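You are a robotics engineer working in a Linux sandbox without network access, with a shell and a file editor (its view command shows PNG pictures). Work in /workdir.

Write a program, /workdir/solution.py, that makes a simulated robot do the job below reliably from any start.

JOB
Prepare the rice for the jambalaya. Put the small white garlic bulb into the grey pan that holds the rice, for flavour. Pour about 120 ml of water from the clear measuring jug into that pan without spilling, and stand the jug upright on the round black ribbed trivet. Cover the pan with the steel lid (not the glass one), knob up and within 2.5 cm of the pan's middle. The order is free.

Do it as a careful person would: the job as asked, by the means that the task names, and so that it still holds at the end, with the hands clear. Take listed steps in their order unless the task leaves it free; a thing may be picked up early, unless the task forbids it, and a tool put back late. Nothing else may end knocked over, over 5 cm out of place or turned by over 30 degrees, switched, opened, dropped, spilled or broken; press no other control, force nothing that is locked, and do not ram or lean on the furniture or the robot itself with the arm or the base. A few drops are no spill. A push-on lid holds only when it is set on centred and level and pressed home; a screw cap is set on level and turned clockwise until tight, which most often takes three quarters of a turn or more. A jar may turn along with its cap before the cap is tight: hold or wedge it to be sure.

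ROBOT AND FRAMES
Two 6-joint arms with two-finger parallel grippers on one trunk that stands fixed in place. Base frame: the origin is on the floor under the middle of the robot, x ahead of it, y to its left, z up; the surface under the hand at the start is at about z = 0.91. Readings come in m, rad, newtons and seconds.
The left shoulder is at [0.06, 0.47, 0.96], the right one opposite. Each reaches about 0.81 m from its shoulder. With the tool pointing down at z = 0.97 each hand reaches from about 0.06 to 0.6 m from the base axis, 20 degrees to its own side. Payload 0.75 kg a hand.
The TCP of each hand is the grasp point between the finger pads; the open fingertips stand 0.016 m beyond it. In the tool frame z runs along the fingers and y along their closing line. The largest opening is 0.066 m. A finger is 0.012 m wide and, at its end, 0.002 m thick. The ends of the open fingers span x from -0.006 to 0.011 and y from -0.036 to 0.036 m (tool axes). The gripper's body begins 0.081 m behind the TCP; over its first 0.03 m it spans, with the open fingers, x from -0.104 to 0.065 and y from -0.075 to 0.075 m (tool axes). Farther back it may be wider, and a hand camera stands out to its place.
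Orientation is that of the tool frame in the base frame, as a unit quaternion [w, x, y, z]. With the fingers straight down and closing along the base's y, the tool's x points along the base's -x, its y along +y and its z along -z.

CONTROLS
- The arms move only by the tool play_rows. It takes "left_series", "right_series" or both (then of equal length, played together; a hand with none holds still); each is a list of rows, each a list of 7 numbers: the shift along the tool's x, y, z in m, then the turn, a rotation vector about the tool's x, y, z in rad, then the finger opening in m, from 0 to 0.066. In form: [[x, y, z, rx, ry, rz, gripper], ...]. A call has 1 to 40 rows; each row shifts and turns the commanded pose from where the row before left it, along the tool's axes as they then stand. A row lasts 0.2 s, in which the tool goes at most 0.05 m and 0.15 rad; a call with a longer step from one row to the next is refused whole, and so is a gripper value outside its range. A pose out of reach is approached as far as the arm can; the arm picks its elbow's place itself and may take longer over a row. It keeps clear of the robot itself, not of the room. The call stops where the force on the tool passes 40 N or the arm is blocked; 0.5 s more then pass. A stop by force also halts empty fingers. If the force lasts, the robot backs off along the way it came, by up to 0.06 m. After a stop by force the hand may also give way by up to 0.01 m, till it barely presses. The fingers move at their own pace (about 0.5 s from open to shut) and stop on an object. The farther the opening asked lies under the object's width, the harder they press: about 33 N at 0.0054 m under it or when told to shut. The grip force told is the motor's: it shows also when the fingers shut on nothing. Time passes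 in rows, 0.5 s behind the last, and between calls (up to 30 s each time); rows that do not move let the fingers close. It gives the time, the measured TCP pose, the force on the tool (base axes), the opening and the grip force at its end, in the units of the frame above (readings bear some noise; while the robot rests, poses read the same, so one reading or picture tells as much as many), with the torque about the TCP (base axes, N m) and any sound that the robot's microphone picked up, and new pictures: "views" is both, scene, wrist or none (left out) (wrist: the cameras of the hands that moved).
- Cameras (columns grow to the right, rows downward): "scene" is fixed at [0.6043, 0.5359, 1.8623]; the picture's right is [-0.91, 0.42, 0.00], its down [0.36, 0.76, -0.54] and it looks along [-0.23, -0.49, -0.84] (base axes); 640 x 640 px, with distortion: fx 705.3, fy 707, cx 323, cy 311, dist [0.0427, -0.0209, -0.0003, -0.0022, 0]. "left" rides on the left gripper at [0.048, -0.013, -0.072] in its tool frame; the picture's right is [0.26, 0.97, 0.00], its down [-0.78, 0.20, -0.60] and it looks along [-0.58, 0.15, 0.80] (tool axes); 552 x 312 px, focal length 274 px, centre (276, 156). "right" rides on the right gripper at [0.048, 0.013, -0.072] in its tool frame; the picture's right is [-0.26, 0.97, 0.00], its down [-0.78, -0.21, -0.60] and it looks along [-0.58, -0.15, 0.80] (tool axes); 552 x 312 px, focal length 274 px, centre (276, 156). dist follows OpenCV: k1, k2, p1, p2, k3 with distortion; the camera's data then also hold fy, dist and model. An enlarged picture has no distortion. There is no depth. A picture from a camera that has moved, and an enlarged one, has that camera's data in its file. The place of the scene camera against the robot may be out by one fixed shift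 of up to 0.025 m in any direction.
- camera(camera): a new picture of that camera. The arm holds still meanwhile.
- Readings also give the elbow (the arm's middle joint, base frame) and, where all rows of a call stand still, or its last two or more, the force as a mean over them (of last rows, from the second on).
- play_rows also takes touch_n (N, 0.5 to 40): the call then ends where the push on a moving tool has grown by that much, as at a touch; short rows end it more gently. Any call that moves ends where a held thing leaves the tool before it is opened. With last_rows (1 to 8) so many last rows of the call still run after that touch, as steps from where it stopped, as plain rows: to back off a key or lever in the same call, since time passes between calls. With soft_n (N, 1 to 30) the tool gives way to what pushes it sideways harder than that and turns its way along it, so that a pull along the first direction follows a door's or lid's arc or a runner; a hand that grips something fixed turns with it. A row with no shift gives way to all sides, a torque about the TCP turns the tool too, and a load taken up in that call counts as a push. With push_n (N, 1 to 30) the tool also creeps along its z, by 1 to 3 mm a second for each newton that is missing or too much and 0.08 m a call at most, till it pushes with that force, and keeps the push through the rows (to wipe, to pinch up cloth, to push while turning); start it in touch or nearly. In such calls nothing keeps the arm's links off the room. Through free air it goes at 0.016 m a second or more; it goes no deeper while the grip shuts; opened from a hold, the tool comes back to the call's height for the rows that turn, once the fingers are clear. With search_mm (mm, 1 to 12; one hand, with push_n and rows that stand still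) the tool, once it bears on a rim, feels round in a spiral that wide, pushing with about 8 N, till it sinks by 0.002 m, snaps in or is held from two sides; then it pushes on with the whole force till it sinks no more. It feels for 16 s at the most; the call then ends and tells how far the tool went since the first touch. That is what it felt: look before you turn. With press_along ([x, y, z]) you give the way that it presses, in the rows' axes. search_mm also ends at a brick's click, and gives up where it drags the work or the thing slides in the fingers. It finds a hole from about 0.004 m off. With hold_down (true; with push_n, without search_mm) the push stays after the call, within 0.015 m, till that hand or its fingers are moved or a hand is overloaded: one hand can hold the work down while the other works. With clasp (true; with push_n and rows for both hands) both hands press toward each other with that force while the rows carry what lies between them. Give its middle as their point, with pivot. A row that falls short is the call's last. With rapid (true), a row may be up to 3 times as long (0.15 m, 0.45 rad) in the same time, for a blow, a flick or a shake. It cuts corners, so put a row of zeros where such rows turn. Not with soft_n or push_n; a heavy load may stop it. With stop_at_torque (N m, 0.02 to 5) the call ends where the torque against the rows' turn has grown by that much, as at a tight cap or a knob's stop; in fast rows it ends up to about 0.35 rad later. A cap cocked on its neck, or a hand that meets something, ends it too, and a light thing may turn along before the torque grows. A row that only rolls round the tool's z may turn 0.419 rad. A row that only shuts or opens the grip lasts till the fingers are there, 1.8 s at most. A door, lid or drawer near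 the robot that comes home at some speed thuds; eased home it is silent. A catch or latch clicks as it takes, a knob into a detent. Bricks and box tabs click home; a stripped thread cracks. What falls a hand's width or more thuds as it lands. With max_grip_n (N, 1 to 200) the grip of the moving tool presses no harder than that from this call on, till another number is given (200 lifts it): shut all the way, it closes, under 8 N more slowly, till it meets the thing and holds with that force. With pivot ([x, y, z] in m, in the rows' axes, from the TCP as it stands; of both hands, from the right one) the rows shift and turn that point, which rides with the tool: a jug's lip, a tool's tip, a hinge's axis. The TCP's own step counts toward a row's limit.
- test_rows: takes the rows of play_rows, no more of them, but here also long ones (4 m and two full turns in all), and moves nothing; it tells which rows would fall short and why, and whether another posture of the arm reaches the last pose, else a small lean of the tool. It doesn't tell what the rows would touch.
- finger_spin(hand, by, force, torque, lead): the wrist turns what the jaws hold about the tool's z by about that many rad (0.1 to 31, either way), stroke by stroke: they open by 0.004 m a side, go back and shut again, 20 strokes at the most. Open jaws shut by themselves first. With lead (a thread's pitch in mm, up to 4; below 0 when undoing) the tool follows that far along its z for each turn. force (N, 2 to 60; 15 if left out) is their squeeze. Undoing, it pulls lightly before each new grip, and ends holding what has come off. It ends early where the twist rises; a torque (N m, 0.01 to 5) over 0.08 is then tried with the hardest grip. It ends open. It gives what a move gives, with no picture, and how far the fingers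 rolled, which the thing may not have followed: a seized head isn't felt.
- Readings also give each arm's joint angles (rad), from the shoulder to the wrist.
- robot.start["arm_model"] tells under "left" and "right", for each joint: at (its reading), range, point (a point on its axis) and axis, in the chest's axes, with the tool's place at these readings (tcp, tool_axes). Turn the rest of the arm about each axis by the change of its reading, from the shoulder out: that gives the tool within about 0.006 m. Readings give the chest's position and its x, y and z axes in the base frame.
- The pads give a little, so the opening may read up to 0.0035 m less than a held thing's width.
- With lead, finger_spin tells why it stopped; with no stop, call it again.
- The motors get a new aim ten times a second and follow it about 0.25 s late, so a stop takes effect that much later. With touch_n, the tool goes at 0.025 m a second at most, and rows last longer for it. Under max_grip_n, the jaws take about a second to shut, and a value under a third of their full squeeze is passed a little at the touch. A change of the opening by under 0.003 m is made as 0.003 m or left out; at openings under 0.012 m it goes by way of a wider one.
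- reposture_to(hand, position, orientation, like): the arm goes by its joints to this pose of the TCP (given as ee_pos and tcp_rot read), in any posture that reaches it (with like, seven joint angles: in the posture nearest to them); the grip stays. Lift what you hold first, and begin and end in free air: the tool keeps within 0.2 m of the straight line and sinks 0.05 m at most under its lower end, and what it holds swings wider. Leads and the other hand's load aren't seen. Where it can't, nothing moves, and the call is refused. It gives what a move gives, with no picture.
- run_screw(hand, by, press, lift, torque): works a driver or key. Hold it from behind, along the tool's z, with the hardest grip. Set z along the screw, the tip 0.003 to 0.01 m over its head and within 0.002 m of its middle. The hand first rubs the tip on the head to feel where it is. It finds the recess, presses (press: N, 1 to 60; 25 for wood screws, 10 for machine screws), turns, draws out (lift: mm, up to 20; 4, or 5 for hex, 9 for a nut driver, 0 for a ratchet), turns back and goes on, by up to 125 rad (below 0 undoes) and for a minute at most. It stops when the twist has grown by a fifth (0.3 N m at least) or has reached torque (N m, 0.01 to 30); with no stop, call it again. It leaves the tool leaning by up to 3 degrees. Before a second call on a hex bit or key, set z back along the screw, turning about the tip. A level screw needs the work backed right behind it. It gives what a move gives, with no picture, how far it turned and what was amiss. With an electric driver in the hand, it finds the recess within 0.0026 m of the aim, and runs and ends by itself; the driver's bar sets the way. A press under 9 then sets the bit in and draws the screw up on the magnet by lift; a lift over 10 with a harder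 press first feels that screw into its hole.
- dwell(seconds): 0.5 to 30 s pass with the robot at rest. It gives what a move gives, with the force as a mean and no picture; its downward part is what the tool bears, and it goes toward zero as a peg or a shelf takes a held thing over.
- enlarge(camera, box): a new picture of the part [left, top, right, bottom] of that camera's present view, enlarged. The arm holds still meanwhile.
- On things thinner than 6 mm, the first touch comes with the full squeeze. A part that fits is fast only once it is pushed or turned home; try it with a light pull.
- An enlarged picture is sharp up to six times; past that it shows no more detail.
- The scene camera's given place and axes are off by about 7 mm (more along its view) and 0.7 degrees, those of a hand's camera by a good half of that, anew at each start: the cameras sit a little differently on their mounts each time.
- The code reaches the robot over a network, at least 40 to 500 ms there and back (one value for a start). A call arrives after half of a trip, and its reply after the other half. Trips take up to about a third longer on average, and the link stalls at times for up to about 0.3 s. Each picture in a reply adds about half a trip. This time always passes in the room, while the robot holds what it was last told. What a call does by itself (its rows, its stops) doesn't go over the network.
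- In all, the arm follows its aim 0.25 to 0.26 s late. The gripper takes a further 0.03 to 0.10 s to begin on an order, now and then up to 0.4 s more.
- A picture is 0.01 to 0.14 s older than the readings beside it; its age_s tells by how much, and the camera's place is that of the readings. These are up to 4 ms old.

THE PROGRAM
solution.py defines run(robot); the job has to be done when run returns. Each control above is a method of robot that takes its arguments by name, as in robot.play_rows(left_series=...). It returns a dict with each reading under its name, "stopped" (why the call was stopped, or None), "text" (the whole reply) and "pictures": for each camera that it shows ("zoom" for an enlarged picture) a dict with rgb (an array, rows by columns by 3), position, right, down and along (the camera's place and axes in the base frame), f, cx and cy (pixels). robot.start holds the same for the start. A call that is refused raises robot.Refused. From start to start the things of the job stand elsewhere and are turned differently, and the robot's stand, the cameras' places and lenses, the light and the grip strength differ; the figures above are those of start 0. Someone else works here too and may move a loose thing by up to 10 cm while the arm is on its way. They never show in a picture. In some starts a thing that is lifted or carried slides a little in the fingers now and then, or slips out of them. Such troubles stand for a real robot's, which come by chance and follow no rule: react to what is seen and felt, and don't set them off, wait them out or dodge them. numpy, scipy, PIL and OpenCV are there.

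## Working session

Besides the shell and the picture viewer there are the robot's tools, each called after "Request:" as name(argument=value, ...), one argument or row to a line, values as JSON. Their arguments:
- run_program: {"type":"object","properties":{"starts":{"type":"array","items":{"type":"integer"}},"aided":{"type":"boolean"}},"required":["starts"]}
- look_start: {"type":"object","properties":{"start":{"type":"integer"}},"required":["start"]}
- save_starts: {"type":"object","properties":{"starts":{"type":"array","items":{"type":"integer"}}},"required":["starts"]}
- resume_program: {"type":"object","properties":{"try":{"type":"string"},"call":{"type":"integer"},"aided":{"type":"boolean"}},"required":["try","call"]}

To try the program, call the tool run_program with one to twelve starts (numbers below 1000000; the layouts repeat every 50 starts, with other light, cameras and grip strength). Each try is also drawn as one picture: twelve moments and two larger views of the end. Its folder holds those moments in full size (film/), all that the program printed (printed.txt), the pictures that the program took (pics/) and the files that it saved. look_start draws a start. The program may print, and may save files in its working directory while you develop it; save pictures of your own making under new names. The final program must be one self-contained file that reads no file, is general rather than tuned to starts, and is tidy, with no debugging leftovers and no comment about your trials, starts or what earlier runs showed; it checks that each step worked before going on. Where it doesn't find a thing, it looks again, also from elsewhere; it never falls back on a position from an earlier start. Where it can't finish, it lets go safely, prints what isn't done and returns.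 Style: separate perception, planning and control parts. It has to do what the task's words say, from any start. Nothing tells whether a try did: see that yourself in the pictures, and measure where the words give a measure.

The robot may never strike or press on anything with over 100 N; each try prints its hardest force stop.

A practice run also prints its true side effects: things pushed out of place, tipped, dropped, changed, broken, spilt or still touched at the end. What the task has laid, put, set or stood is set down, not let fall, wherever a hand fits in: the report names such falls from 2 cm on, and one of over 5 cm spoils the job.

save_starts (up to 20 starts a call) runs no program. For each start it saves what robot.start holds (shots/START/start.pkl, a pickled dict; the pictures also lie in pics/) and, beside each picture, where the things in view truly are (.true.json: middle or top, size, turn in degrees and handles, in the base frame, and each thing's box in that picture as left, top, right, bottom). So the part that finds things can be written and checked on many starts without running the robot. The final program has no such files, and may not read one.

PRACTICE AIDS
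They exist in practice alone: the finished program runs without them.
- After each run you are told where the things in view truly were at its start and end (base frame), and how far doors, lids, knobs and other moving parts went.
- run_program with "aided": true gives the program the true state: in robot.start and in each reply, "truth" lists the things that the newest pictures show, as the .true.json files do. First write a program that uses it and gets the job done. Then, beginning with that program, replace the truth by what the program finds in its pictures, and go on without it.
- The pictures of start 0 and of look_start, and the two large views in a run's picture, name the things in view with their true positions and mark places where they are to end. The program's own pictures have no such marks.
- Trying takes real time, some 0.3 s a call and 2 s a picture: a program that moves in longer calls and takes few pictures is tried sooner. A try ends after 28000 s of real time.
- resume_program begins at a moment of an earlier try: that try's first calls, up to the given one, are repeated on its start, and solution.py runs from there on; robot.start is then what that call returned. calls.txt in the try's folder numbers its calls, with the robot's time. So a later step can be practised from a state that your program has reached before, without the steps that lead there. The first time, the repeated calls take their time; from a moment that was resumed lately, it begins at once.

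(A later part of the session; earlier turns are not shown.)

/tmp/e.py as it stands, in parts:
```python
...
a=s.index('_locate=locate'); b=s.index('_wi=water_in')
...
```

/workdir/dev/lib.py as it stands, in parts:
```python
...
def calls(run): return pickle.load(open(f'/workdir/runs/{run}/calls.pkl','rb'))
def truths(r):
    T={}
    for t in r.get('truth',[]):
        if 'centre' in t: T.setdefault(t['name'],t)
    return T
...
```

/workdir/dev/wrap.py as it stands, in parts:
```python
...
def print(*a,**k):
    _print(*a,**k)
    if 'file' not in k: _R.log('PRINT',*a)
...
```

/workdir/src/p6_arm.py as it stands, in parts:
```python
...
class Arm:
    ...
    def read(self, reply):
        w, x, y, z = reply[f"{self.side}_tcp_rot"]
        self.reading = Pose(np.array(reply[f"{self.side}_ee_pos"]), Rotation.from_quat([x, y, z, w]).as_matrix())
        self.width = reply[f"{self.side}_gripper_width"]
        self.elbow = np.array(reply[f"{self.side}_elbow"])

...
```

```bash
cd /workdir; cat src/p7*; cat dev/wrap.py dev/nopour.py
```

```text
# ======================================================================================
# The job
# ======================================================================================

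WATER_WANTED, WATER_SHORTFALL, TRIAL_POUR = 120, 9, 65
ATTEMPTS = 5
WRIST_GIVE, ARM_GIVE = rad(6), 0.011  # by about this much the full jug leans the hand over and pulls it down
GRIPS = {GARLIC: (Planner.garlic_grasp, FULLY_OPEN, 0.03), LID: (Planner.lid_grasp, FULLY_OPEN, 0.015),
         JUG: (Planner.jug_grasp, HANDLE_OPENING, 0.003)}  # the plan, the opening and the least width of a hold


class Job:
    def __init__(self, robot):
        self.robot, self.world = robot, World()
        self.left, self.right = self.arms = Arm(robot, "left"), Arm(robot, "right")
        self.scene = SceneCamera(robot, self.world, self.arms)
        self.world_shift = np.zeros(3)  # of the world against the robot's own frame, as far as it is known
        self.taken_from, self.waiting_pose = {}, {}
        self.garlic_taken = False
        self.water_at_first, self.water_now = None, None

    def planner(self, arm):
        return Planner(arm.side, arm.offset, arm.twist, self.world, self.scene.eye)

    @staticmethod
    def route_of(plan, purpose):
        if plan.cost == np.inf:
            raise Setback(f"there is no clear way to {purpose}")
        return plan.route[1:]

    # ---- looking

    def travel(self, arm, goal):
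        arm.move(self.planner(arm).travel(arm.tool, goal).route[1:], BRISK)

    def stand_by(self, arm):
        """Take an empty hand to the side, and a full one back over the place of its load."""
        goal = self.waiting_pose[arm.side] if arm.load else parking_pose(arm.side)
        if arm.tool.gap_to(goal)[0] < 0.07:
            return
        if arm.load:
            arm.move(self.planner(arm).carry(arm.tool, goal, arm.load).route[1:], STEADY)
        else:
            self.travel(arm, goal)

    def look_down_at(self, arm, point):
        self.travel(arm, self.planner(arm).viewpoint(point, arm.mount))

    def search_with_hands(self, shape):
        for x, y in [(0.42, 0.15), (0.42, -0.2), (0.42, 0.38), (0.42, -0.4), (0.62, 0.2), (0.62, -0.25)]:
            arm = self.left if y > 0 else self.right
            if arm.load:
                continue
            self.look_down_at(arm, np.array([x, y, COUNTER]))
            view = arm.view()
            self.stand_by(arm)
            found = self.world.candidates(view, JUG_BODY if shape is JUG else shape, 0.025, 0.04)
            sighting = found[0] if found and found[0].merit > 0.62 else None
            if sighting and shape is JUG:
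                sighting = with_heading(view, sighting.pose)
            if sighting:
                self.world.poses[shape] = Pose(sighting.pose.at * [1, 1, 0] + UP * COUNTER, yawed(sighting.pose.yaw))
                self.scene.confirm(shape, self.world[shape])
                return True
        return False

    def find(self, shape):
        """Bring a thing's place up to date: by a close look, a wide one, or from the hands."""
        if shape in self.world.poses and self.scene.confirm(shape, self.world[shape]):
            return
        for arm in self.arms:
            self.stand_by(arm)
        if not (self.scene.find(shape) or self.search_with_hands(shape)):
            raise Setback(f"the {shape.name} is nowhere to be seen")

    def still_there(self, shape):
        if self.scene.drift(shape) > 0.008:
            raise Setback(f"the {shape.name} is not where it was")

    def calibrate(self, arm, angle):
        """See all standing things from the hand, and take any difference for an error of the arm."""
        sighting = register(arm.view(), self.world.poses, arm.tool.at, angle)
        if sighting and level_distance(sighting.pose(arm.tool.at), arm.tool.at) < 0.035:
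            arm.correct_to(sighting.pose.inverse() @ arm.tool)

    def home_in(self, arm, shape, across):
        """See one thing from the hand, and take the difference for an offset of the arm."""
        known, view = self.world[shape], arm.view()
        self.world.hide_others(view, shape, known)
        sighting = locate(view, shape, known, across, min(across, 0.025), 0.002, least=0.35)
        if sighting:
            arm.correct_to(arm.tool.shifted(known.at - sighting.pose.at))
        else:
            self.still_there(shape)

    def measure_load(self, arm, tilt):
        """See the held thing with the scene camera, and correct the arm and the hold by that."""
        load = arm.load
        view = self.scene.look_at(load.shape, arm.held, 0.03)
        sighting = locate(view, load.shape, arm.held, 0.25 * tilt + 0.01, 0.25 * tilt + 0.005, tilt, swing=5 * tilt)
        if not sighting:
            return view, None
        arm.correct_to(Pose(sighting.pose(load.held_at), arm.tool.axes))
        load.axes = arm.tool.axes.T @ sighting.pose.axes
        return view, sighting.pose

    # ---- handling

    def sight_from_afar(self, arm, shape, across, angle):
        """The garlic is the first thing that a hand sees, and too round to tell how the hand is turned."""
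        if shape is GARLIC:
            self.home_in(arm, shape, across)
        else:
            self.calibrate(arm, angle)

    def check_from_close(self, arm, shape, across):
        """Close up, the clear jug shows too little of itself to the hand's camera."""
        if shape is JUG:
            self.still_there(shape)
        else:
            self.home_in(arm, shape, across)

    def pick(self, arm, shape):
        choose_grasp, opening, thinnest = GRIPS[shape]
        self.find(shape)
        thing = self.world[shape]
        arm.offset, arm.twist, arm.opening = self.world_shift, np.eye(3), FULLY_OPEN
        self.look_down_at(arm, thing(UP * shape.height / 2))
        self.sight_from_afar(arm, shape, 0.075, rad(8))
        *way, standoff, near, grasp = self.route_of(choose_grasp(self.planner(arm), arm.tool), f"the {shape.name}")
        arm.go([*way, standoff], BRISK, 0.005)
        self.sight_from_afar(arm, shape, 0.022, rad(4))
        self.check_from_close(arm, shape, 0.014)
        try:
            arm.opening = min(opening + 0.012, FULLY_OPEN)
            arm.go([near], STEADY, 0.003)
            self.check_from_close(arm, shape, 0.014)
            arm.go([near.towards(grasp, 0.42)], GENTLE, 0.003)
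            arm.opening = opening
            arm.go([grasp], GENTLE, 0.003)
            self.check_from_close(arm, shape, 0.01)
            arm.settle(grasp, 0.004)
            arm.grip(Load.taken(shape, opening, thing, arm.tool), thinnest)
        except Setback:
            arm.set_fingers(opening)
            arm.move([near, standoff], STEADY)
            raise
        self.taken_from[shape] = self.world.poses.pop(shape).at
        if shape is JUG:
            arm.load.axes = arm.load.axes @ turn([0, -WRIST_GIVE, 0])
            arm.offset, arm.leads.edges = arm.offset - UP * ARM_GIVE, arm.leads.edges + JUG_SAG
        _, free, up = self.planner(arm).lift(arm.tool, arm.load)
        self.waiting_pose[arm.side] = up
        arm.move([free.towards(up, 0.2)], GENTLE)

    def hold_at(self, arm, goal):
        """Bring the held thing to a pose as the scene camera sees it; gives the last view and pose."""
        for tilt in (0.06, 0.025):
            view, seen = self.measure_load(arm, tilt)
            distance, angle = arm.held.gap_to(goal)
            if not seen or (distance < 0.005 and angle < rad(2)):
                return view, seen
            arm.go([arm.load.tool_for(goal)], GENTLE, 0.003)
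        return self.measure_load(arm, 0.025)

    def set_down(self, arm, seat, support=None):
        shape = arm.load.shape
        plan = self.planner(arm).set_down(arm.tool, arm.load, seat)
        arm.go(self.route_of(plan, f"the place for the {shape.name}"), STEADY, 0.006)
        self.hold_at(arm, plan.thing)
        hover, seated = arm.tool, plan.thing.shifted(-UP * HOVER)
        try:
            if support:
                self.still_there(support)
            arm.lower(arm.load.tool_for(seated))
            if support:
                self.still_there(support)
        except Setback:
            arm.move([hover], GENTLE)
            raise
        arm.release()
        self.world.poses[shape] = seated
        arm.move([arm.tool.advanced(-0.06)], (0.05, 0.2))
        self.stand_by(arm)

    def check_seated(self, shape, seat, tolerance):
        pose = self.scene.confirm(shape, self.world[shape])
        if not pose:
            raise Setback(f"the {shape.name} is not where it was set down")
        if level_distance(self.world[shape].at, seat) > tolerance or pose.tilt > rad(8):
            raise Setback(f"the {shape.name} does not sit well")

    # ---- the steps

    def survey(self):
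        for arm in self.arms:
            self.stand_by(arm)
        for shape in (PAN, LID, TRIVET, JUG, GARLIC):
            if shape not in self.world.poses:
                self.find(shape)
        self.world.note_jars(self.scene.view_of(self.scene.picture), 0.027)
        self.world.note_jars(self.right.view(), 0.04)

    def garlic_in_pan(self):
        """Look into the pan; the part of its floor that the rim hides counts if the counter is bare."""
        self.look_down_at(self.left, self.world[PAN](UP * PAN_HEIGHT / 2))
        self.calibrate(self.left, rad(4))
        inside = garlic_shows_in(self.left.view(), self.world[PAN])
        self.stand_by(self.left)
        return inside or not self.scene.find(GARLIC)

    def add_garlic(self):
        arm = self.left
        if not arm.load:
            if GARLIC in self.taken_from and GARLIC not in self.world.poses and self.garlic_in_pan():
                return
            self.pick(arm, GARLIC)
        self.find(PAN)
        *way, entry, _ = self.route_of(self.planner(arm).into_pan(arm.tool, arm.load), "the pan")
        arm.go([*way, self.planner(arm).peek_at_pan(entry, arm.mount)], (0.12, 0.6), 0.012)
        self.calibrate(arm, rad(8))
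        self.home_in(arm, PAN, 0.012)
        self.world_shift = arm.offset
        *way, entry, bottom = self.route_of(self.planner(arm).into_pan(arm.tool, arm.load), "the pan")
        arm.go([*way, entry], STEADY, 0.005)
        self.still_there(PAN)
        try:
            arm.go([entry.towards(bottom, 0.3)], STEADY, 0.004)
            self.still_there(PAN)
            arm.lower(bottom)
            self.still_there(PAN)
            arm.release()
        finally:
            arm.move([entry.shifted(UP * 0.015)], (0.05, 0.3))
        if not self.garlic_in_pan():
            raise Setback("the garlic is not in the pan")

    def tip(self, heading, tilt):
        """Tip the jug over the pan, hold it till the stream has died down, and right it. Gives the tilt reached."""
        arm = self.right

        def sweep(end):
            tilts = np.linspace(arm.held.tilt, end, int(abs(end - arm.held.tilt) / rad(4)) + 2)[1:]
            return [arm.load.tool_for(pouring_pose(self.world[PAN], heading, each)) for each in tilts]

        try:
            arm.move(sweep(min(tilt_keeping(self.water_now), tilt) - rad(9)), (0.07, rad(13)))
            self.still_there(PAN)
            arm.move(sweep(tilt - rad(1.5)), (0.03, rad(4)))
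            arm.move(sweep(tilt), (0.03, rad(3)), rest=12)
            return arm.held.tilt
        finally:
            if arm.load:
                arm.move(sweep(0.0), (0.07, rad(14)), rest=4)

    def add_water(self):
        """Pour in rounds; the jug's scale shows what each has given, and so how far to tip it next."""
        arm = self.right
        if not arm.load:
            self.pick(arm, JUG)
        self.find(PAN)
        plan = self.planner(arm).pour(arm.tool, arm.load)
        arm.go(self.route_of(plan, "the side of the pan"), STEADY, 0.006)
        view, jug = self.hold_at(arm, plan.thing)
        reached, bias = None, None
        for _ in range(6):
            if not jug:
                raise Setback("the jug in the hand cannot be made out")
            volume, _ = water_in(view, jug, 50, 750)
            if self.water_at_first is None:
                self.water_at_first = volume
            if reached and self.water_now - volume > 12:
                bias = tilt_keeping(volume) - reached
            self.water_now = volume
            missing = WATER_WANTED - (self.water_at_first - volume)
            print(f"Water in the pan: {WATER_WANTED - missing:.0f} ml")
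            if missing < WATER_SHORTFALL:
                return
            if bias is not None:
                tilt = tilt_keeping(volume - missing) - bias
            else:
                tilt = reached + rad(2.5) if reached else tilt_keeping(volume - min(missing, TRIAL_POUR)) - rad(1)
            reached = self.tip(plan.thing.yaw, tilt)
            view = self.scene.look_at(JUG, arm.held, 0.03)
            sighting = locate(view, JUG, arm.held, 0.016, 0.012, 0.025, swing=0.1)
            jug = sighting and sighting.pose
        raise Trouble("too little water came out of the jug")

    def stand_jug(self):
        if not self.right.load:
            self.pick(self.right, JUG)
        self.find(TRIVET)
        self.set_down(self.right, self.world.jug_seat, TRIVET)
        self.check_seated(JUG, self.world.jug_seat, 0.035)

    def cover_pan(self):
        if not self.left.load:
            self.pick(self.left, LID)
        self.find(PAN)
        self.set_down(self.left, self.world.lid_seat, PAN)
        self.check_seated(LID, self.world.lid_seat, 0.015)

    def attempt(self, step):
        for _ in range(ATTEMPTS - 1):
            try:
                return step()
            except Setback as setback:
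                print(f"Trying again, because {setback}.")
        return step()

    def wind_up(self):
        """Put back whatever is still held, and take the hands away."""
        for arm in self.arms:
            try:
                if arm.load:
                    self.set_down(arm, self.taken_from[arm.load.shape])
                self.stand_by(arm)
            except (Trouble, self.robot.Refused) as trouble:
                print(f"The {arm.side} arm stays where it is, because {trouble}.")


def run(robot):
    job = Job(robot)
    steps = [("find the things", job.survey), ("put the garlic into the pan", job.add_garlic),
             ("pour the water", job.add_water), ("stand the jug on the trivet", job.stand_jug),
             ("cover the pan", job.cover_pan)]
    for number, (_, step) in enumerate(steps):
        try:
            job.attempt(step)
        except (Trouble, robot.Refused) as trouble:
            print(f"Stopping, because {trouble}. Not done: " + ", ".join(name for name, _ in steps[number:]) + ".")
            job.wind_up()
            return
    print("Done.")


# ---------------- development wrapper
import pickle, time, traceback
np.set_printoptions(precision=4, suppress=True, linewidth=200)
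_TN={'pan':'rice pan','steel lid':'steel lid','trivet':'trivet','garlic':'garlic bulb','jug':'measuring jug'}
class _Rec:
    def __init__(s,robot): s.robot=robot; s.start=robot.start; s.Refused=robot.Refused; s.n=0; s.calls=[]; s.fits=[]; s.T={}; s.t=0; s.note(robot.start); s.f=open('log.txt','w')
    def note(s,r):
        seen=set()
        for t in r.get('truth',[]):
            if 'centre' in t and t['name'] not in seen: s.T[t['name']]=t; seen.add(t['name'])
        s.t=r.get('time_s',s.t)
    def log(s,*a): print(f'[{s.n} {s.t:.0f}s]',*a,file=s.f,flush=True)
    def __getattr__(s,name):
        def f(**kw):
            t0=time.time(); r=getattr(s.robot,name)(**kw); s.n+=1; s.note(r); s.calls.append((s.n,name,kw,dict(r),time.time()-t0))
            extra=[l for l in r['text'].split('\n') if not l.startswith(('left_','right_','time_s','chest','left joints','right joints','stops so far','taken')) and 'of its own' not in l]
            if extra: s.log(name,extra)
            return r
        return f
def _true(name):
    t=_R.T.get(_TN[name])
    if t is None: return None
    c=np.array(t['centre'],float); c[2]=t['foot_top_z'][0]; a=rad(t['yaw'])
    if name=='jug': c=c-0.013*level_direction(a)
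    return Pose(c,yawed(a)),t['tilt']
_mm=lambda v:np.round(np.asarray(v)*1000).astype(int).tolist()
def _note(view,shape,guess,s,least,who,t0,args=None):
    _R.fits.append(dict(n=_R.n,who=who,shape=[k for k in('JUG','JUG_BODY','PAN','LID','TRIVET','GARLIC') if globals()[k] is shape][0],cam=(view.camera.at,view.camera.axes),usable=view.usable>0,guess=(guess.at,guess.axes),args=args,pose=s and (s.pose.at,s.pose.axes),merit=s and s.merit,truth=_R.T.get(_TN[shape.name])))
    if s is None: _R.log(who,shape.name,'NONE'); return None
    tr=_true(shape.name); h=UP*shape.height/2
    _R.log(who,shape.name,f'sup {s.support:.2f}/{s.shown:.2f}{"" if s.beats(least) else " REJECTED"} shift',_mm(s.pose(h)-guess(h)),'turn',np.degrees(rotvec_of(s.pose.axes@guess.axes.T)).round(1),f'tilt {np.degrees(s.pose.tilt):.1f}',(f'true {_mm(s.pose.at-tr[0].at)} t{tr[1]}'+(f' y{np.degrees(wrapped(s.pose.yaw-tr[0].yaw)):.0f}' if shape is JUG else '')) if tr and who!='home_in' else '')
_locate=locate
def locate(view,shape,guess,across,vertical,tilt,least=0.45,swing=np.pi):
    who=traceback.extract_stack(limit=2)[0].name
    if who=='locate': return _locate(view,shape,guess,across,vertical,tilt,least)
    t0=time.time(); s=_locate(view,shape,guess,across,vertical,tilt,least,swing)
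    _note(view,shape,guess,s or _locate(view,shape,guess,across,vertical,tilt,-1.0,swing),least if s else 2,who,t0,(across,vertical,tilt,least,swing))
    return s
_refine=refine
def refine(view,shape,pose,*a,**k):
    s=_refine(view,shape,pose,*a,**k)
    if traceback.extract_stack(limit=2)[0].name=='drift': _note(view,shape,pose,s,0.35,'drift',0)
    return s
_register=register
def register(view,things,tcp,angle):
    s=_register(view,things,tcp,angle)
    _R.fits.append(dict(n=_R.n,who='register',shape=None,cam=(view.camera.at,view.camera.axes),usable=view.usable>0,things={k:(things[globals()[k]].at,things[globals()[k]].axes) for k in('JUG','PAN','LID','TRIVET','GARLIC') if globals()[k] in things},tcp=tcp,angle=angle,pose=s and (s.pose.at,s.pose.axes),merit=s and s.merit))
    _R.log('register',s and f'sup {s.support:.2f}/{s.shown:.2f} tcp {_mm(s.pose.inverse()(tcp)-tcp)} turn {np.degrees(rotvec_of(s.pose.axes.T)).round(1)}')
    return s
_gs=garlic_shows_in
def garlic_shows_in(view,pan):
    r=_gs(view,pan); _R.log('garlic shows',r); return r
_wi=water_in
def water_in(view,jug,least,most):
    r=_wi(view,jug,least,most); _R.log('water %.1f standout %.2f'%r); return r
def _traced(cls,name,after):
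    f=getattr(cls,name)
    def g(self,*a,**k):
        try: r=f(self,*a,**k)
        except Exception as e: _R.log(name,'raised',repr(e)); raise
        _R.log(name,after(self,a,r)); return r
    setattr(cls,name,g)
_traced(Arm,'settle',lambda s,a,r:f'{s.side} left {_mm(a[0].at-s.tool.at)} {np.degrees(s.tool.gap_to(a[0])[1]):.1f}deg q2 {_mm(s.leads.edges[:,1])} offset {_mm(s.offset)} twist {np.degrees(rotvec_of(s.twist)).round(1)}')
_traced(Arm,'grip',lambda s,a,r:f'{a[0].shape.name} width {s.width} truth {_R.T.get(_TN[a[0].shape.name],{}).get("centre")}')
_traced(Arm,'lower',lambda s,a,r:f'left {_mm(a[0].at-s.tool.at)} truth {_R.T.get(_TN[s.load.shape.name],{}).get("centre")}')
_traced(Arm,'release',lambda s,a,r:f'width {s.width} tool {s.tool.at}')
_traced(Job,'tip',lambda s,a,r:f'aimed {np.degrees(a[1]):.2f} reached {np.degrees(r):.2f}')
_ro=Job.route_of
def _route_of(plan,purpose):
    g=plan.route[-1] if plan.route else None
    _R.log('plan',purpose,f'{plan.cost:.2f}',g and f'{g.at} heading {np.degrees(wrapped(bearing(g.axes[:,1])-np.pi/2)):.0f} lean {np.degrees(np.arccos(-g.axes[2,2])):.0f}'); return _ro(plan,purpose)
Job.route_of=staticmethod(_route_of)
_print=print
def print(*a,**k):
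    _print(*a,**k)
    if 'file' not in k: _R.log('PRINT',*a)
_run=run
def run(robot):
    global _R
    _R=_Rec(robot)
    try: (_MAIN if '_MAIN' in globals() else _run)(_R)
    except Exception: print(traceback.format_exc())
    finally: pickle.dump((_R.start,_R.calls,_R.fits),open('calls.pkl','wb'))
WATER_WANTED=0
ATTEMPTS=2
```

```bash
cd /workdir; cat dev/lib.py dev/jugtest.py dev/fits.py dev/ed.py; ls runs dev; ls runs/016*
```

```text
import sys,glob,pickle,json,time
import numpy as np
np.set_printoptions(precision=4,suppress=True,linewidth=200)
for f in sorted(glob.glob('/workdir/src/p*.py')): exec(compile(open(f).read(),f,'exec'))
def shot(s):
    d=pickle.load(open(f'/workdir/shots/{s}/start.pkl','rb')); T={}
    for c in ['scene','left','right']:
        for t in json.load(open(f'/workdir/shots/{s}/pics/000_{c}.true.json'))['things']:
            if 'centre' in t: T.setdefault(t['name'],t)
            elif t['name']=='trivet': T.setdefault('trivet',dict(t,centre=t['top'][:2]+[0.919]))
    return d,T
def tool_of(r,side):
    q=r[side+'_tcp_rot']; return Pose(np.array(r[side+'_ee_pos']),Rotation.from_quat([*q[1:],q[0]]).as_matrix())
def draw(view,curves,scale=1,crop=None,col=(0,0,255),im=None,every=2):
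    if im is None: im=cv2.resize(view.rgb[...,::-1].astype(np.uint8),None,fx=scale,fy=scale,interpolation=cv2.INTER_CUBIC)
    for k,p in curves:
        for u,v in ((view.project(p)[::every]+0.5)*scale-0.5).round().astype(int):
            if 0<=u<im.shape[1] and 0<=v<im.shape[0]: im[v,u]=col; im[min(v+1,im.shape[0]-1),u]=col
    return im
def mont(ims,cols,name='a.png',scale=1):
    rows=[]
    for k in range(0,len(ims),cols):
        r=ims[k:k+cols]; H=max(i.shape[0] for i in r)
        rows.append(np.hstack([np.pad(i,((0,H-i.shape[0]),(0,0),(0,0))) for i in r]))
    W=max(r.shape[1] for r in rows)
    im=np.vstack([np.pad(r,((0,0),(0,W-r.shape[1]),(0,0))) for r in rows])
    if scale!=1: im=cv2.resize(im,None,fx=scale,fy=scale,interpolation=cv2.INTER_AREA)
    cv2.imwrite('/workdir/pics/'+name,im)
def calls(run): return pickle.load(open(f'/workdir/runs/{run}/calls.pkl','rb'))
def truths(r):
    T={}
    for t in r.get('truth',[]):
        if 'centre' in t: T.setdefault(t['name'],t)
    return T
def true_pose(T,name):
    t=T[name]; c=np.array(t['centre'],float); c[2]=t.get('foot_top_z',[0.91])[0]; a=rad(t['yaw'])
    if name=='measuring jug': c=c-0.013*level_direction(a)
    return Pose(c,yawed(a))
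def flank(eye,heights,radii,kind):
    slope=np.gradient(radii,heights); rho=np.hypot(eye[0],eye[1])
    half=np.arccos(np.clip((radii+slope*(eye[2]-heights))/rho,-1,1)); out=[]
    for s in (1,-1):
        a=bearing(eye)+s*half; p=np.column_stack([radii*np.cos(a),radii*np.sin(a),heights]); out.append((kind,p[::s]))
    return out
def mount_of(st,side):
    p=st['pictures'][side]; M=tool_of(st,side).inverse()@View.reported_camera(p); v=View(p,M); c=finger_outline(0.066)
    g=np.mgrid[-12:13:1.5,-12:13:1.5,-8:9:4].reshape(3,-1).T/1000
    f=fit_outline(v,c,Pose(g[match(v,c,2.0,g).argmax()],np.eye(3)),[0.005]*3+[0.007]*3,6)
    return f.pose.inverse()@M
def handview(r,last,side,M):
    T=tool_of(last,side); v=View(r['pictures'][side],T@M)
    for sd in(1,-1): v.hide(T(np.vstack([finger_corners(last[side+'_gripper_width'],sd,z) for z in(0.016,-0.045,-0.07)])))
    return v,T
def fitview(C,f):
    st,cs,_=C; r=[c for c in cs if c[0]==f['n']][0][3]; p=list(r['pictures'].values())[0]
    v=View(p,Pose(*f['cam'])); v.usable=f['usable'].astype(np.float32); return v
def showfit(C,f,scale=1,pose=None):
    v=fitview(C,f)
    if f['who']=='register':
        im=cv2.resize((v.rgb[...,::-1]*(0.6+0.4*v.usable[...,None])).astype(np.uint8),None,fx=scale,fy=scale,interpolation=cv2.INTER_CUBIC)
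        cs=[(k,Pose(*P)(q)) for sh,P in f['things'].items() for k,q in globals()[sh].curves(v,Pose(*P))]
        draw(v,cs,scale,im=im,col=(255,0,0),every=4); P=pose or (f['pose'] and Pose(*f['pose']))
        if P: draw(v,[(k,P(q)) for k,q in cs],scale,im=im)
        cv2.putText(im,f"{f['n']} reg {f['merit'] and round(f['merit'],2)}",(4,14),0,0.5,(0,255,0),1); return im
    S=globals()[f['shape']]; g=Pose(*f['guess'])
    im=cv2.resize((v.rgb[...,::-1]*(0.6+0.4*v.usable[...,None])).astype(np.uint8),None,fx=scale,fy=scale,interpolation=cv2.INTER_CUBIC)
    draw(v,[(k,g(p)) for k,p in S.curves(v,g)],scale,im=im,col=(255,0,0),every=3)
    P=pose or (f['pose'] and Pose(*f['pose']))
    if P: draw(v,[(k,P(p)) for k,p in S.curves(v,P)],scale,im=im,col=(0,0,255),every=2)
    cv2.putText(im,f"{f['n']} {f['who']} {f['merit'] and round(f['merit'],2)}",(4,14),0,0.5,(0,255,0),1); return im
exec(open('/workdir/dev/lib.py').read())
_mm=lambda v:np.round(np.asarray(v)*1000).astype(int).tolist()
def cases(runs):
    for run in runs:
        C=calls(run); shift=None
        for f in C[2]:
            if f['shape']=='PAN' and f['who']=='confirm' and f['n']>20 and shift is None and f['truth']: shift=(f['pose'][0]-f['truth']['centre'])*[1,1,0]
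            if f['shape']=='JUG' and f['who'] in('confirm','measure_load','add_water') and f['truth'] and shift is not None and f['truth']['tilt']<20:
                g=Pose(*f['guess']); t=f['truth']
                if np.linalg.norm(g([0.013,0,0.0725])-t['centre']-shift)<0.05: yield run,f,fitview(C,f),g,np.array(t['centre'])+shift,t
def report(s,c,t): return 'none' if not s else f"{s.support:.2f} {_mm(s.pose([0.013,0,0.0725])-c)} t{np.degrees(s.pose.tilt)-t['tilt']:.1f} y{np.degrees(wrapped(s.pose.yaw-rad(t['yaw']))):.0f}"
# fits.py cols scale run:n,n,n ...
exec(open('/workdir/dev/lib.py').read())
ims=[]
for a in sys.argv[3:]:
    run,ns=a.split(':'); C=calls(run)
    for f in C[2]:
        if (ns.isalpha() and (ns==f['who'] or ns.upper()==f['shape'])) or str(f['n']) in ns.split(','): ims.append(showfit(C,f,float(sys.argv[2])))
mont(ims,int(sys.argv[1]))
def sub(f,a,b,n=1):
    p='/workdir/'+f; s=open(p).read(); assert s.count(a)>=1,(f,a)
    assert n!=1 or s.count(a)==1,(f,a,s.count(a)); open(p,'w').write(s.replace(a,b))
dev:
base0.py
cap.py
e1.py
e2.py
e3.py
e4.py
e5.py
e6.py
e7.py
e8.py
ed.py
fing.py
fing2.py
fits.py
forces.py
hand.py
jugfit.py
jugtest.py
lag.py
lay.py
lib.py
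mont.py
nopour.py
objfit.py
plan.py
pnp.py
reg.py
t.py
wide.py
wrap.py

runs:
004_start0
005_start0
006_start51
007_start10
007_start2
007_start24
007_start33
007_start6
007_start7
008_start54
009_start4
010_start4
011_start3
011_start9
012_start21
012_start3
013_start0
013_start15
013_start27
013_start7
014_start0
014_start15
014_start27
014_start7
015_start0
015_start15
015_start27
015_start7
016_start0
016_start15
016_start27
016_start7
runs/016_start0:
calls.pkl
calls.txt
film
film.png
log.txt
pics
printed.txt
solution.py

runs/016_start15:
calls.pkl
calls.txt
film
film.png
log.txt
pics
printed.txt
solution.py

runs/016_start27:
calls.pkl
calls.txt
film
film.png
log.txt
pics
printed.txt
solution.py

runs/016_start7:
calls.pkl
calls.txt
film
film.png
log.txt
pics
printed.txt
solution.py
```

```bash
cd /workdir; cat dev/t.py; cat runs/016_start7/log.txt | cut -c1-230
```

```text
exec(open('/workdir/dev/jugtest.py').read())
ims=[]
for run,f,v,g,c,t in cases(['016_start0','016_start7','016_start15','016_start27']):
    if (run[9:],f['n']) in [('7',49),('27',50),('27',72),('15',47),('15',72),('0',88),('0',63)]:
        P=Pose(*f['pose']); A,Z=np.meshgrid(rad(np.arange(0,360,0.25)),np.arange(0.15,-0.005,-0.00033)); R=0.0508+0.0673*Z
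        im=v.sample(v.rgb,v.project(P(np.stack([R*np.cos(A),R*np.sin(A),Z],-1))))[...,::-1].astype(np.uint8).copy()
        e=P.inverse()(v.camera.at); cv2.putText(im,f"{run} {f['n']} eye {np.degrees(bearing(e))%360:.0f}",(4,14),0,0.5,(0,255,0),1)
        for z in JUG_MARKS[1:]:
            for a in (90,270): im[int((0.15-z)/0.00033),a*4-3:a*4+3]=(0,255,0)
        ims.append(im)
mont(ims[:7],2,scale=0.68)
[4 5s] confirm pan sup 0.96/1.00 shift [1, 0, 2] turn [ 0.1 -0.   0. ] tilt 0.1 true [15, 13, -3] t0
[6 5s] confirm steel lid sup 0.90/1.00 shift [0, 0, -1] turn [ 0.   0.3 -0. ] tilt 0.3 true [19, 9, -1] t0
[8 5s] confirm trivet sup 0.67/1.00 shift [-1, 0, 0] turn [-0.2  0.3  0. ] tilt 0.3 
[10 5s] confirm jug sup 0.95/1.00 shift [-2, 0, -4] turn [ -0.1  -0.2 -82.5] tilt 0.2 true [5, 11, -4] t0 y-0
[12 5s] confirm garlic sup 0.82/1.00 shift [11, -1, 14] turn [0.  0.1 0. ] tilt 0.1 true [33, 11, 14] t0
[14 5s] confirm garlic sup 0.82/1.00 shift [11, -1, 14] turn [ 0.   0.1 -0. ] tilt 0.1 true [33, 11, 14] t0
[16 20s] home_in garlic sup 0.83/1.00 shift [-27, 4, 8] turn [ 0.  0. -0.] tilt 0.0 
[16 20s] plan the garlic 0.18 [0.5141 0.2776 0.9356] heading -24 lean 25
[17 23s] settle left left [0, 2, 3] 0.5deg q2 [-17, -5] offset [27, -4, -8] twist [0. 0. 0.]
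[18 23s] home_in garlic sup 0.79/0.83 shift [0, -7, -9] turn [ 0. -0. -0.] tilt 0.0 
[19 23s] home_in garlic sup 0.79/0.79 shift [-1, 0, 1] turn [ 0.  0. -0.] tilt 0.0 
[21 27s] settle left left [0, 0, 2] 0.3deg q2 [-17, 2] offset [28, 2, -1] twist [ 0.  0. -0.]
[22 27s] home_in garlic sup 0.82/1.00 shift [-1, -7, -2] turn [ 0. -0.  0.] tilt 0.0 
[23 29s] settle left left [0, 0, -2] 0.2deg q2 [-17, 5] offset [29, 9, 1] twist [-0.  0.  0.]
[24 31s] settle left left [0, 0, 1] 0.2deg q2 [-17, 2] offset [29, 9, 1] twist [-0.  0.  0.]
[25 31s] home_in garlic sup 0.77/1.00 shift [3, -5, -3] turn [ 0. -0. -0.] tilt 0.0 
[26 33s] settle left left [1, 0, 1] 0.3deg q2 [-17, 2] offset [26, 14, 4] twist [ 0.  0. -0.]
[27 34s] grip garlic width 0.0536 truth [0.492, 0.264, 0.936]
[29 37s] confirm pan sup 0.96/1.00 shift [0, 0, 0] turn [ 0. -0. -0.] tilt 0.0 true [15, 13, 0] t0
[29 37s] plan the pan 3.48 [0.4433 0.0693 0.942 ] heading -25 lean 0
[30 42s] settle left left [-1, 2, 3] 0.6deg q2 [-35, 2] offset [26, 14, 4] twist [ 0.  0. -0.]
[31 42s] register sup 0.43/0.22 tcp [-6, 0, 0] turn [-3.9  8.9  3.4]
[32 42s] home_in pan sup 0.38/0.37 REJECTED shift [3, 0, -11] turn [ 0.  0. -0.] tilt 0.0 
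[33 42s] drift pan sup 0.96/1.00 shift [0, 0, 0] turn [ 0. -0. -0.] tilt 0.0 true [15, 13, 0] t0
[33 42s] plan the pan 3.46 [0.436  0.0727 0.942 ] heading -24 lean 0
[34 46s] settle left left [3, 2, 3] 0.6deg q2 [-35, 1] offset [20, 14, 4] twist [ 5.9  6.4 -5.5]
[35 46s] drift pan sup 0.96/0.86 shift [0, 0, 0] turn [ 0.  0. -0.] tilt 0.0 true [15, 13, 0] t0
[36 48s] settle left left [0, 1, 1] 0.3deg q2 [-35, -4] offset [20, 14, 4] twist [ 5.9  6.4 -5.5]
[37 48s] drift pan sup 0.97/0.82 shift [0, 0, 0] turn [-0.  0. -0.] tilt 0.0 true [15, 13, 0] t0
[40 56s] lower left [-2, 2, -8] truth [0.422, 0.05, 0.944]
[41 56s] drift pan sup 0.91/0.51 shift [-1, 0, -1] turn [ 0.  -0.1 -0. ] tilt 0.1 true [15, 13, -1] t0
[43 58s] release width 0.0659 tool [0.4442 0.0711 0.9496]
[46 65s] register sup 0.81/0.49 tcp [-17, -4, -4] turn [-4.3 -6.7 -2.5]
[47 65s] garlic shows True
[49 70s] confirm jug sup 0.95/1.00 shift [-4, -2, -4] turn [-0.2 -0.  -0. ] tilt 0.2 true [4, 11, -4] t0 y-0
[51 75s] register sup 0.60/0.67 tcp [-14, -3, -4] turn [-1.   1.9 -0.4]
[51 75s] plan the jug 1.96 [ 0.392  -0.3359  1.0052] heading 14 lean 57
[53 80s] settle right left [-1, 1, -2] 1.0deg q2 [-28, 13] offset [6, 11, 0] twist [-0.3  2.1  0.4]
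[54 80s] register sup 0.54/0.33 tcp [2, 0, -3] turn [-0.8 -0.1 -0.4]
[55 80s] drift jug sup 0.95/1.00 shift [-4, -2, -5] turn [-0.2 -0.1  0. ] tilt 0.2 true [4, 11, -5] t0 y-0
[56 83s] settle right left [0, 0, -2] 0.3deg q2 [-28, 28] offset [8, 11, -3] twist [0.6 2.2 0.3]
[57 83s] drift jug sup 0.95/0.91 shift [-4, -2, -4] turn [-0.2  0.  -0. ] tilt 0.2 true [5, 11, -4] t0 y-1
[60 88s] settle right left [0, 0, 0] 0.2deg q2 [-28, 28] offset [8, 11, -3] twist [0.6 2.2 0.3]
[61 90s] settle right left [-1, 1, 0] 0.2deg q2 [-28, 21] offset [8, 11, -3] twist [0.6 2.2 0.3]
[62 90s] drift jug sup 0.91/0.78 shift [-4, -2, -4] turn [-0.2  0.1  0.5] tilt 0.2 true [5, 11, -4] t0 y0
[62 90s] settle right left [-1, 1, 0] 0.2deg q2 [-28, 21] offset [8, 11, -3] twist [0.6 2.2 0.3]
[63 92s] grip jug width 0.0076 truth [0.372, -0.274, 0.983]
[65 94s] confirm pan sup 0.96/1.00 shift [-1, 0, 0] turn [ 0. -0. -0.] tilt 0.0 true [16, 13, 0] t0
[65 94s] plan the side of the pan 0.62 [ 0.6343 -0.1386  1.0995] heading 48 lean 58
[67 102s] settle right left [1, -1, -6] 2.4deg q2 [-53, -3] offset [8, 11, -14] twist [0.6 2.2 0.3]
[68 102s] measure_load jug sup 0.86/0.82 shift [-14, -17, 2] turn [-1.9  5.2  7.9] tilt 4.1 true [-5, 1, -7] t3 y1
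[70 107s] settle right left [0, -1, 2] 0.6deg q2 [-59, -3] offset [5, 6, -16] twist [0.6 2.2 0.3]
[71 107s] measure_load jug sup 0.87/0.81 shift [-2, -1, -3] turn [ 0.4  0.3 -1.2] tilt 0.3 true [-4, 5, -12] t1 y0
[73 111s] settle right left [1, 0, -1] 0.2deg q2 [-57, -10] offset [2, 3, -21] twist [0.6 2.2 0.3]
[74 111s] measure_load jug sup 0.87/0.81 shift [-1, 0, 0] turn [0.1 0.1 0.1] tilt 0.2 true [-5, 5, -13] t1 y0
[74 111s] water 357.9 standout 0.31
[74 111s] PRINT Water in the pan: 0 ml
[75 111s] confirm trivet sup 0.50/0.94 REJECTED shift [3, 3, 5] turn [ 0.2  0.  -0. ] tilt 0.2 true [15, 13, 5] t0
[76 113s] play_rows ['stopped in row 7 (right hand): the force on the tool passed its limit at 40 N (the readings are from after the stop); the commanded pose is now the measured one']
[78 118s] confirm trivet sup 0.67/1.00 shift [1, 1, 2] turn [-0.   0.2 -0. ] tilt 0.2 true [13, 11, 2] t0
[78 118s] plan the place for the jug 0.07 [ 0.5779 -0.2758  1.063 ] heading -7 lean 62
[80 124s] settle right left [-1, 1, -6] 0.7deg q2 [-45, -1] offset [1, 3, -21] twist [0.6 2.2 0.3]
[81 124s] measure_load jug sup 0.67/0.66 shift [-11, -22, -21] turn [-2.3 -1.7 -0.3] tilt 2.5 true [-16, -12, -31] t2 y2
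[83 129s] settle right left [-1, 0, -1] 1.6deg q2 [-46, -3] offset [-11, -17, -38] twist [0.6 2.2 0.3]
[84 129s] measure_load jug sup 0.67/0.71 shift [-2, 0, -7] turn [ 1.4 -0.9  0.4] tilt 1.5 true [-17, -10, -39] t1 y2
[85 131s] settle right left [0, 1, 1] 1.0deg q2 [-46, -1] offset [-12, -18, -47] twist [0.6 2.2 0.3]
[86 131s] measure_load jug sup 0.71/0.66 shift [12, 8, 16] turn [-0.6  0.9 -2.1] tilt 1.3 true [-9, -3, -21] t2 y-0
[87 131s] drift trivet sup 0.47/1.00 shift [1, 0, 1] turn [-0.1  0.1  0. ] tilt 0.1 true [12, 11, 1] t0
[94 145s] lower left [1, -4, 28] truth [0.587, -0.186, 1.001]
[95 145s] drift trivet sup 0.60/1.00 shift [1, 0, 1] turn [-0.1  0.1  0. ] tilt 0.2 true [12, 11, 1] t0
[97 147s] release width 0.0313 tool [ 0.5893 -0.2479  1.026 ]
[100 155s] confirm jug sup 0.76/1.00 shift [6, 8, -17] turn [-0.6  0.7  2.1] tilt 0.9 true [-3, 0, -17] t0 y0
[101 155s] confirm steel lid sup 0.90/1.00 shift [-1, 0, -1] turn [ 0.   0.3 -0. ] tilt 0.3 true [19, 9, -1] t0
[103 160s] register sup 0.88/1.00 tcp [1, -2, -1] turn [-4.7  0.1  2.2]
[103 160s] plan the steel lid 0.96 [0.7369 0.2931 0.9613] heading -16 lean 50
[105 169s] settle left left [0, 1, -2] 0.4deg q2 [-37, 5] offset [21, 12, 3] twist [ 4.4 -1.2 -2.6]
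[106 169s] register sup 0.81/0.60 tcp [1, 8, 2] turn [-1.5  0.3  2.6]
[107 169s] home_in steel lid sup 0.80/0.60 shift [1, 0, 0] turn [ 0.1 -0.   0. ] tilt 0.1 
[109 174s] settle left left [0, 0, -2] 0.3deg q2 [-35, 2] offset [22, 20, 5] twist [ 3.4 -1.2 -5.4]
[110 174s] home_in steel lid sup 0.77/0.64 shift [-1, 1, 0] turn [ 0.1  0.  -0. ] tilt 0.1 
[111 176s] settle left left [0, 0, 2] 0.5deg q2 [-35, 1] offset [23, 19, 6] twist [ 3.4 -1.2 -5.4]
[112 178s] settle left left [-1, -1, 1] 0.2deg q2 [-35, -1] offset [23, 19, 6] twist [ 3.4 -1.2 -5.4]
[113 178s] home_in steel lid sup 0.66/0.62 shift [2, 1, 0] turn [ 0.1 -0.   0. ] tilt 0.1 
[113 178s] settle left left [0, -1, 1] 0.2deg q2 [-35, -1] offset [21, 19, 6] twist [ 3.4 -1.2 -5.4]
[114 180s] grip steel lid width 0.0353 truth [0.715, 0.286, 0.937]
[115 182s] play_rows ['stopped in row 8 (left hand): the held thing left the tool; the commanded pose is now the measured one']
[115 182s] PRINT Trying again, because the steel lid slipped out of the fingers.
[118 188s] confirm steel lid sup 0.90/1.00 shift [0, 0, -1] turn [-0.   0.3 -0. ] tilt 0.3 true [20, 9, -1] t0
[120 194s] register sup 0.87/1.00 tcp [2, 1, -1] turn [-4.1  0.1  0.3]
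[120 194s] plan the steel lid 0.95 [0.7353 0.2949 0.9613] heading -16 lean 50
[122 204s] settle left left [1, 4, 1] 0.5deg q2 [-8, 20] offset [22, 15, 4] twist [ 3.9 -1.  -0.8]
[123 204s] register sup 0.83/0.62 tcp [-1, 4, 2] turn [-3.3  0.6  4.8]
[124 204s] home_in steel lid sup 0.82/0.62 shift [0, 0, 0] turn [ 0. -0.  0.] tilt 0.0 
[128 210s] settle left left [1, 0, -4] 0.3deg q2 [-24, 16] offset [21, 19, 6] twist [ 2.5 -1.2 -6.4]
[129 210s] home_in steel lid sup 0.78/0.64 shift [-1, 0, -1] turn [ 0.   0.1 -0. ] tilt 0.1 
[130 213s] settle left left [-1, 1, 0] 0.4deg q2 [-24, 13] offset [22, 19, 6] twist [ 2.5 -1.2 -6.4]
[131 215s] settle left left [1, 0, 0] 1.2deg q2 [-24, 12] offset [22, 19, 6] twist [ 2.5 -1.2 -6.4]
[132 215s] home_in steel lid sup 0.66/0.62 shift [0, 0, 1] turn [ 0. -0.  0.] tilt 0.0 
[132 215s] settle left left [1, 0, 1] 1.1deg q2 [-24, 12] offset [21, 19, 6] twist [ 2.5 -1.2 -6.4]
[133 216s] grip steel lid width 0.0356 truth [0.714, 0.286, 0.937]
[135 219s] confirm pan sup 0.96/1.00 shift [0, 0, 0] turn [ 0. -0. -0.] tilt 0.0 true [16, 13, 0] t0
[135 219s] plan the place for the steel lid 0.25 [0.4332 0.0725 1.0956] heading -52 lean 50
[136 224s] play_rows ['stopped in row 18 (left hand): the held thing left the tool; the commanded pose is now the measured one']
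[136 224s] PRINT Stopping, because the steel lid slipped out of the fingers. Not done: cover the pan.
```

```bash
cd /workdir; python dev/fits.py 2 1.5 016_start7:110,113,132 016_start15:home_in 2>&1 | tail -3; grep -n "lid" runs/016_start15/log.txt | cut -c1-200; cat runs/016_start7/printed.txt | tail -30; ls runs/016_start7/film
```

```text
2:[6 5s] confirm steel lid sup 0.87/1.00 shift [-1, -7, 6] turn [ 0.5 -0.4 -0. ] tilt 0.7 true [-15, -26, 6] t0
66:[84 154s] confirm steel lid sup 0.87/1.00 shift [-1, -7, 6] turn [ 0.6 -0.4  0. ] tilt 0.7 true [-15, -25, 6] t0
68:[86 159s] plan the steel lid 2.02 [0.7251 0.1393 0.9615] heading -25 lean 56
71:[90 167s] home_in steel lid sup 0.81/0.62 shift [0, 0, 0] turn [-0.  0. -0.] tilt 0.0 
73:[92 170s] home_in steel lid sup 0.82/0.65 shift [-1, 0, 0] turn [-0.1 -0.  -0. ] tilt 0.1 
76:[95 175s] home_in steel lid sup 0.42/0.62 shift [2, -1, 1] turn [-0. -0.  0.] tilt 0.0 
78:[96 177s] grip steel lid width 0.0355 truth [0.739, 0.16, 0.937]
80:[98 179s] plan the place for the steel lid 0.25 [ 0.4077 -0.0101  1.0958] heading -60 lean 56
82:[100 186s] measure_load steel lid sup 0.84/0.76 shift [-1, -4, 3] turn [ 0.  -0.6 -0. ] tilt 0.3 true [-16, -26, 3] t0
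87:[110 204s] confirm steel lid sup 0.83/1.00 shift [-1, 0, 8] turn [ 2.5  0.8 -0. ] tilt 2.6 true [-17, -23, 7] t2
Water in the pan: 0 ml
Trying again, because the steel lid slipped out of the fingers.
Stopping, because the steel lid slipped out of the fingers. Not done: cover the pan.
00_0s.png
01_8s.png
02_14s.png
03_31s.png
04_49s.png
05_71s.png
06_101s.png
07_123s.png
08_144s.png
09_178s.png
10_202s.png
11_229s.png
```

View /workdir/pics/a.png

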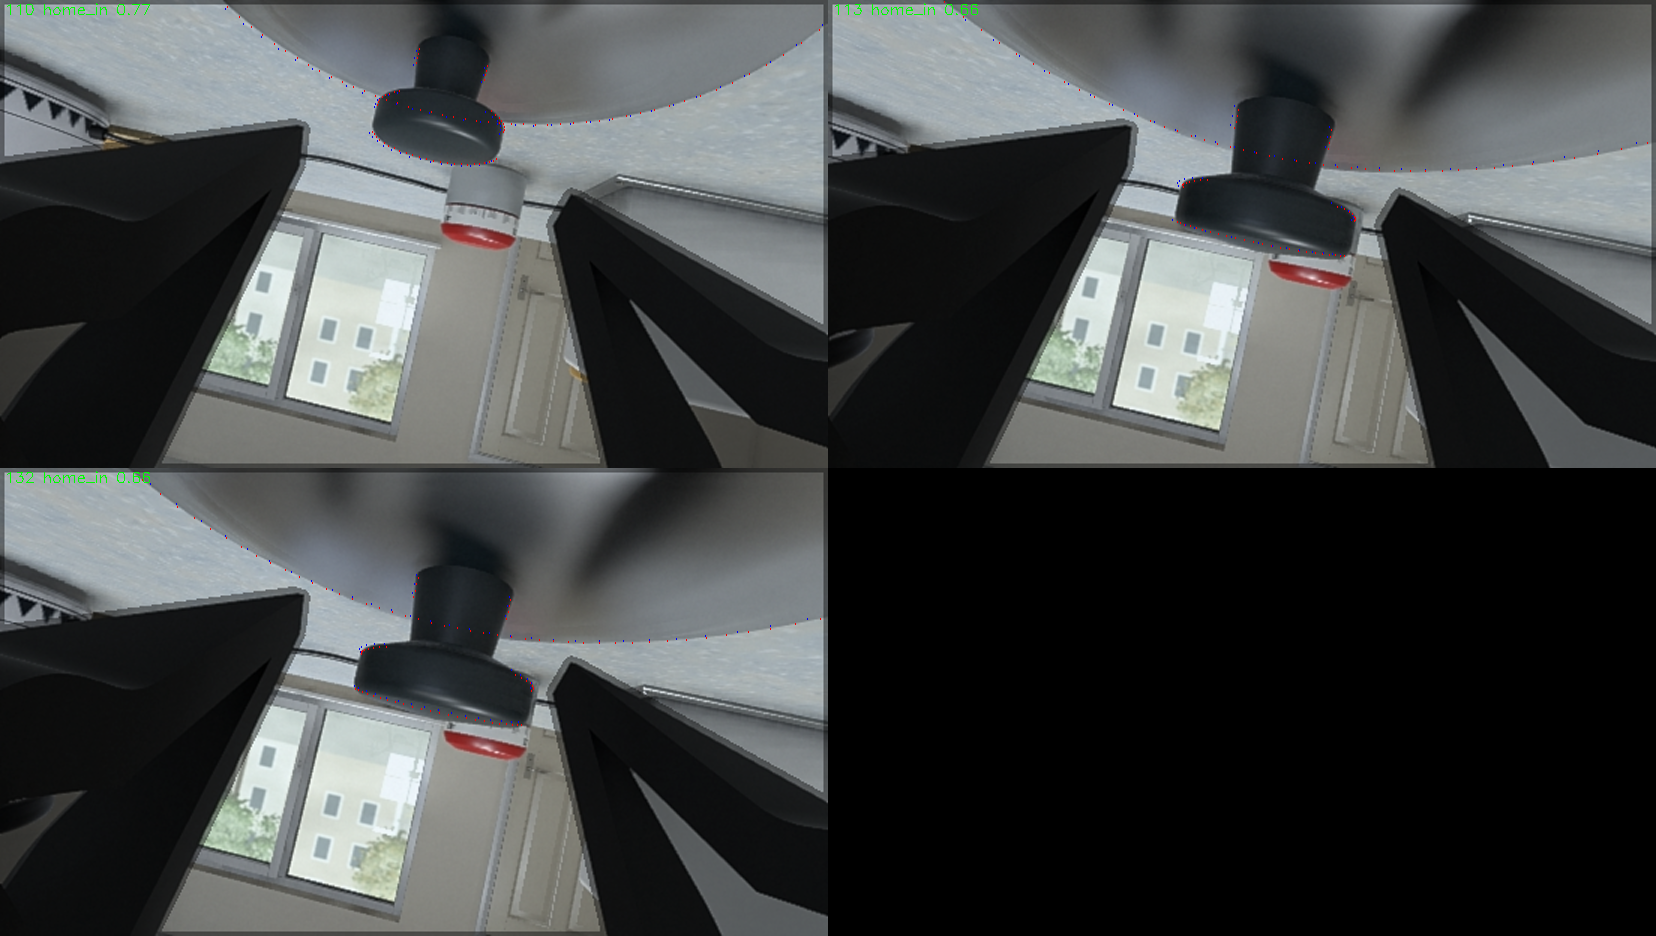

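```bash
cd /workdir; cat > dev/t.py <<'E'
exec(open('/workdir/dev/lib.py').read())
for run,ns in (('016_start7',[114,115,116,133,134,136]),('016_start15',[96,97,99,101])):
    st,cs,_=calls(run)
    for n,name,kw,r,secs in cs:
        if n in ns:
            T=truths(r).get('steel lid',{})
            print(run,n,name,len(kw.get('left_series',[])),r['left_ee_pos'],r['left_gripper_width'],r['left_grip_force'],r['left_force'],T.get('centre'),T.get('tilt'),r['stopped'])
E
python dev/t.py; cat runs/016_start7/calls.txt | tail -5 | cut -c1-300; python - <<'E'
import cv2,numpy as np
ims=[cv2.imread(f'/workdir/runs/016_start7/film/{n}') for n in ('09_178s.png','10_202s.png','11_229s.png')]
cv2.imwrite('/workdir/pics/a.png',np.hstack(ims))
E
```

```text
016_start7 114 play_rows 1 [0.7151, 0.2751, 0.9545] 0.0353 32.2 [-21.3, 7.5, -0.1] [0.715, 0.286, 0.937] 0 None
016_start7 115 play_rows 10 [0.7111, 0.2758, 0.9911] 0.0 25.4 [-2.0, 0.3, -0.6] [0.713, 0.287, 0.937] 0 stopped in row 8 (left hand): the held thing left the tool; the commanded pose is now the measured one
016_start7 116 play_rows 27 [0.2035, 0.5616, 1.1731] 0.0659 0.0 [8.7, 3.3, 8.6] [0.713, 0.287, 0.937] 0 None
016_start7 133 play_rows 1 [0.7132, 0.2752, 0.9544] 0.0356 31.6 [-9.4, 2.9, 2.3] [0.714, 0.286, 0.937] 0 None
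016_start7 134 play_rows 10 [0.7097, 0.2749, 0.9896] 0.0331 32.1 [-3.4, 0.7, -11.3] [0.709, 0.285, 0.958] 1 None
016_start7 136 play_rows 28 [0.5409, 0.1606, 1.1] 0.0 25.4 [1.2, -1.2, 1.0] [0.552, 0.189, 0.937] 0 stopped in row 18 (left hand): the held thing left the tool; the commanded pose is now the measured one
016_start15 96 play_rows 1 [0.7396, 0.1627, 0.9615] 0.0355 23.5 [-28.9, 12.4, -0.2] [0.739, 0.16, 0.937] 0 None
016_start15 97 play_rows 10 [0.7302, 0.1668, 0.9985] 0.0355 23.8 [22.3, -9.7, -3.6] [0.729, 0.164, 0.974] 0 None
016_start15 99 play_rows 26 [0.4214, 0.0121, 1.0946] 0.0355 23.7 [13.3, -13.9, 0.9] [0.42, 0.012, 1.07] 0 None
133 216.5 s play_rows
134 219.1 s play_rows
135 219.2 s enlarge
136 224.1 s play_rows
137 229.1 s play_rowsTraceback (most recent call last):
  File "/workdir/dev/t.py", line 7, in <module>
    print(run,n,name,len(kw.get('left_series',[])),r['left_ee_pos'],r['left_gripper_width'],r['left_grip_force'],r['left_force'],T.get('centre'),T.get('tilt'),r['stopped'])
                                                   ~^^^^^^^^^^^^^^^
KeyError: 'left_ee_pos'
```

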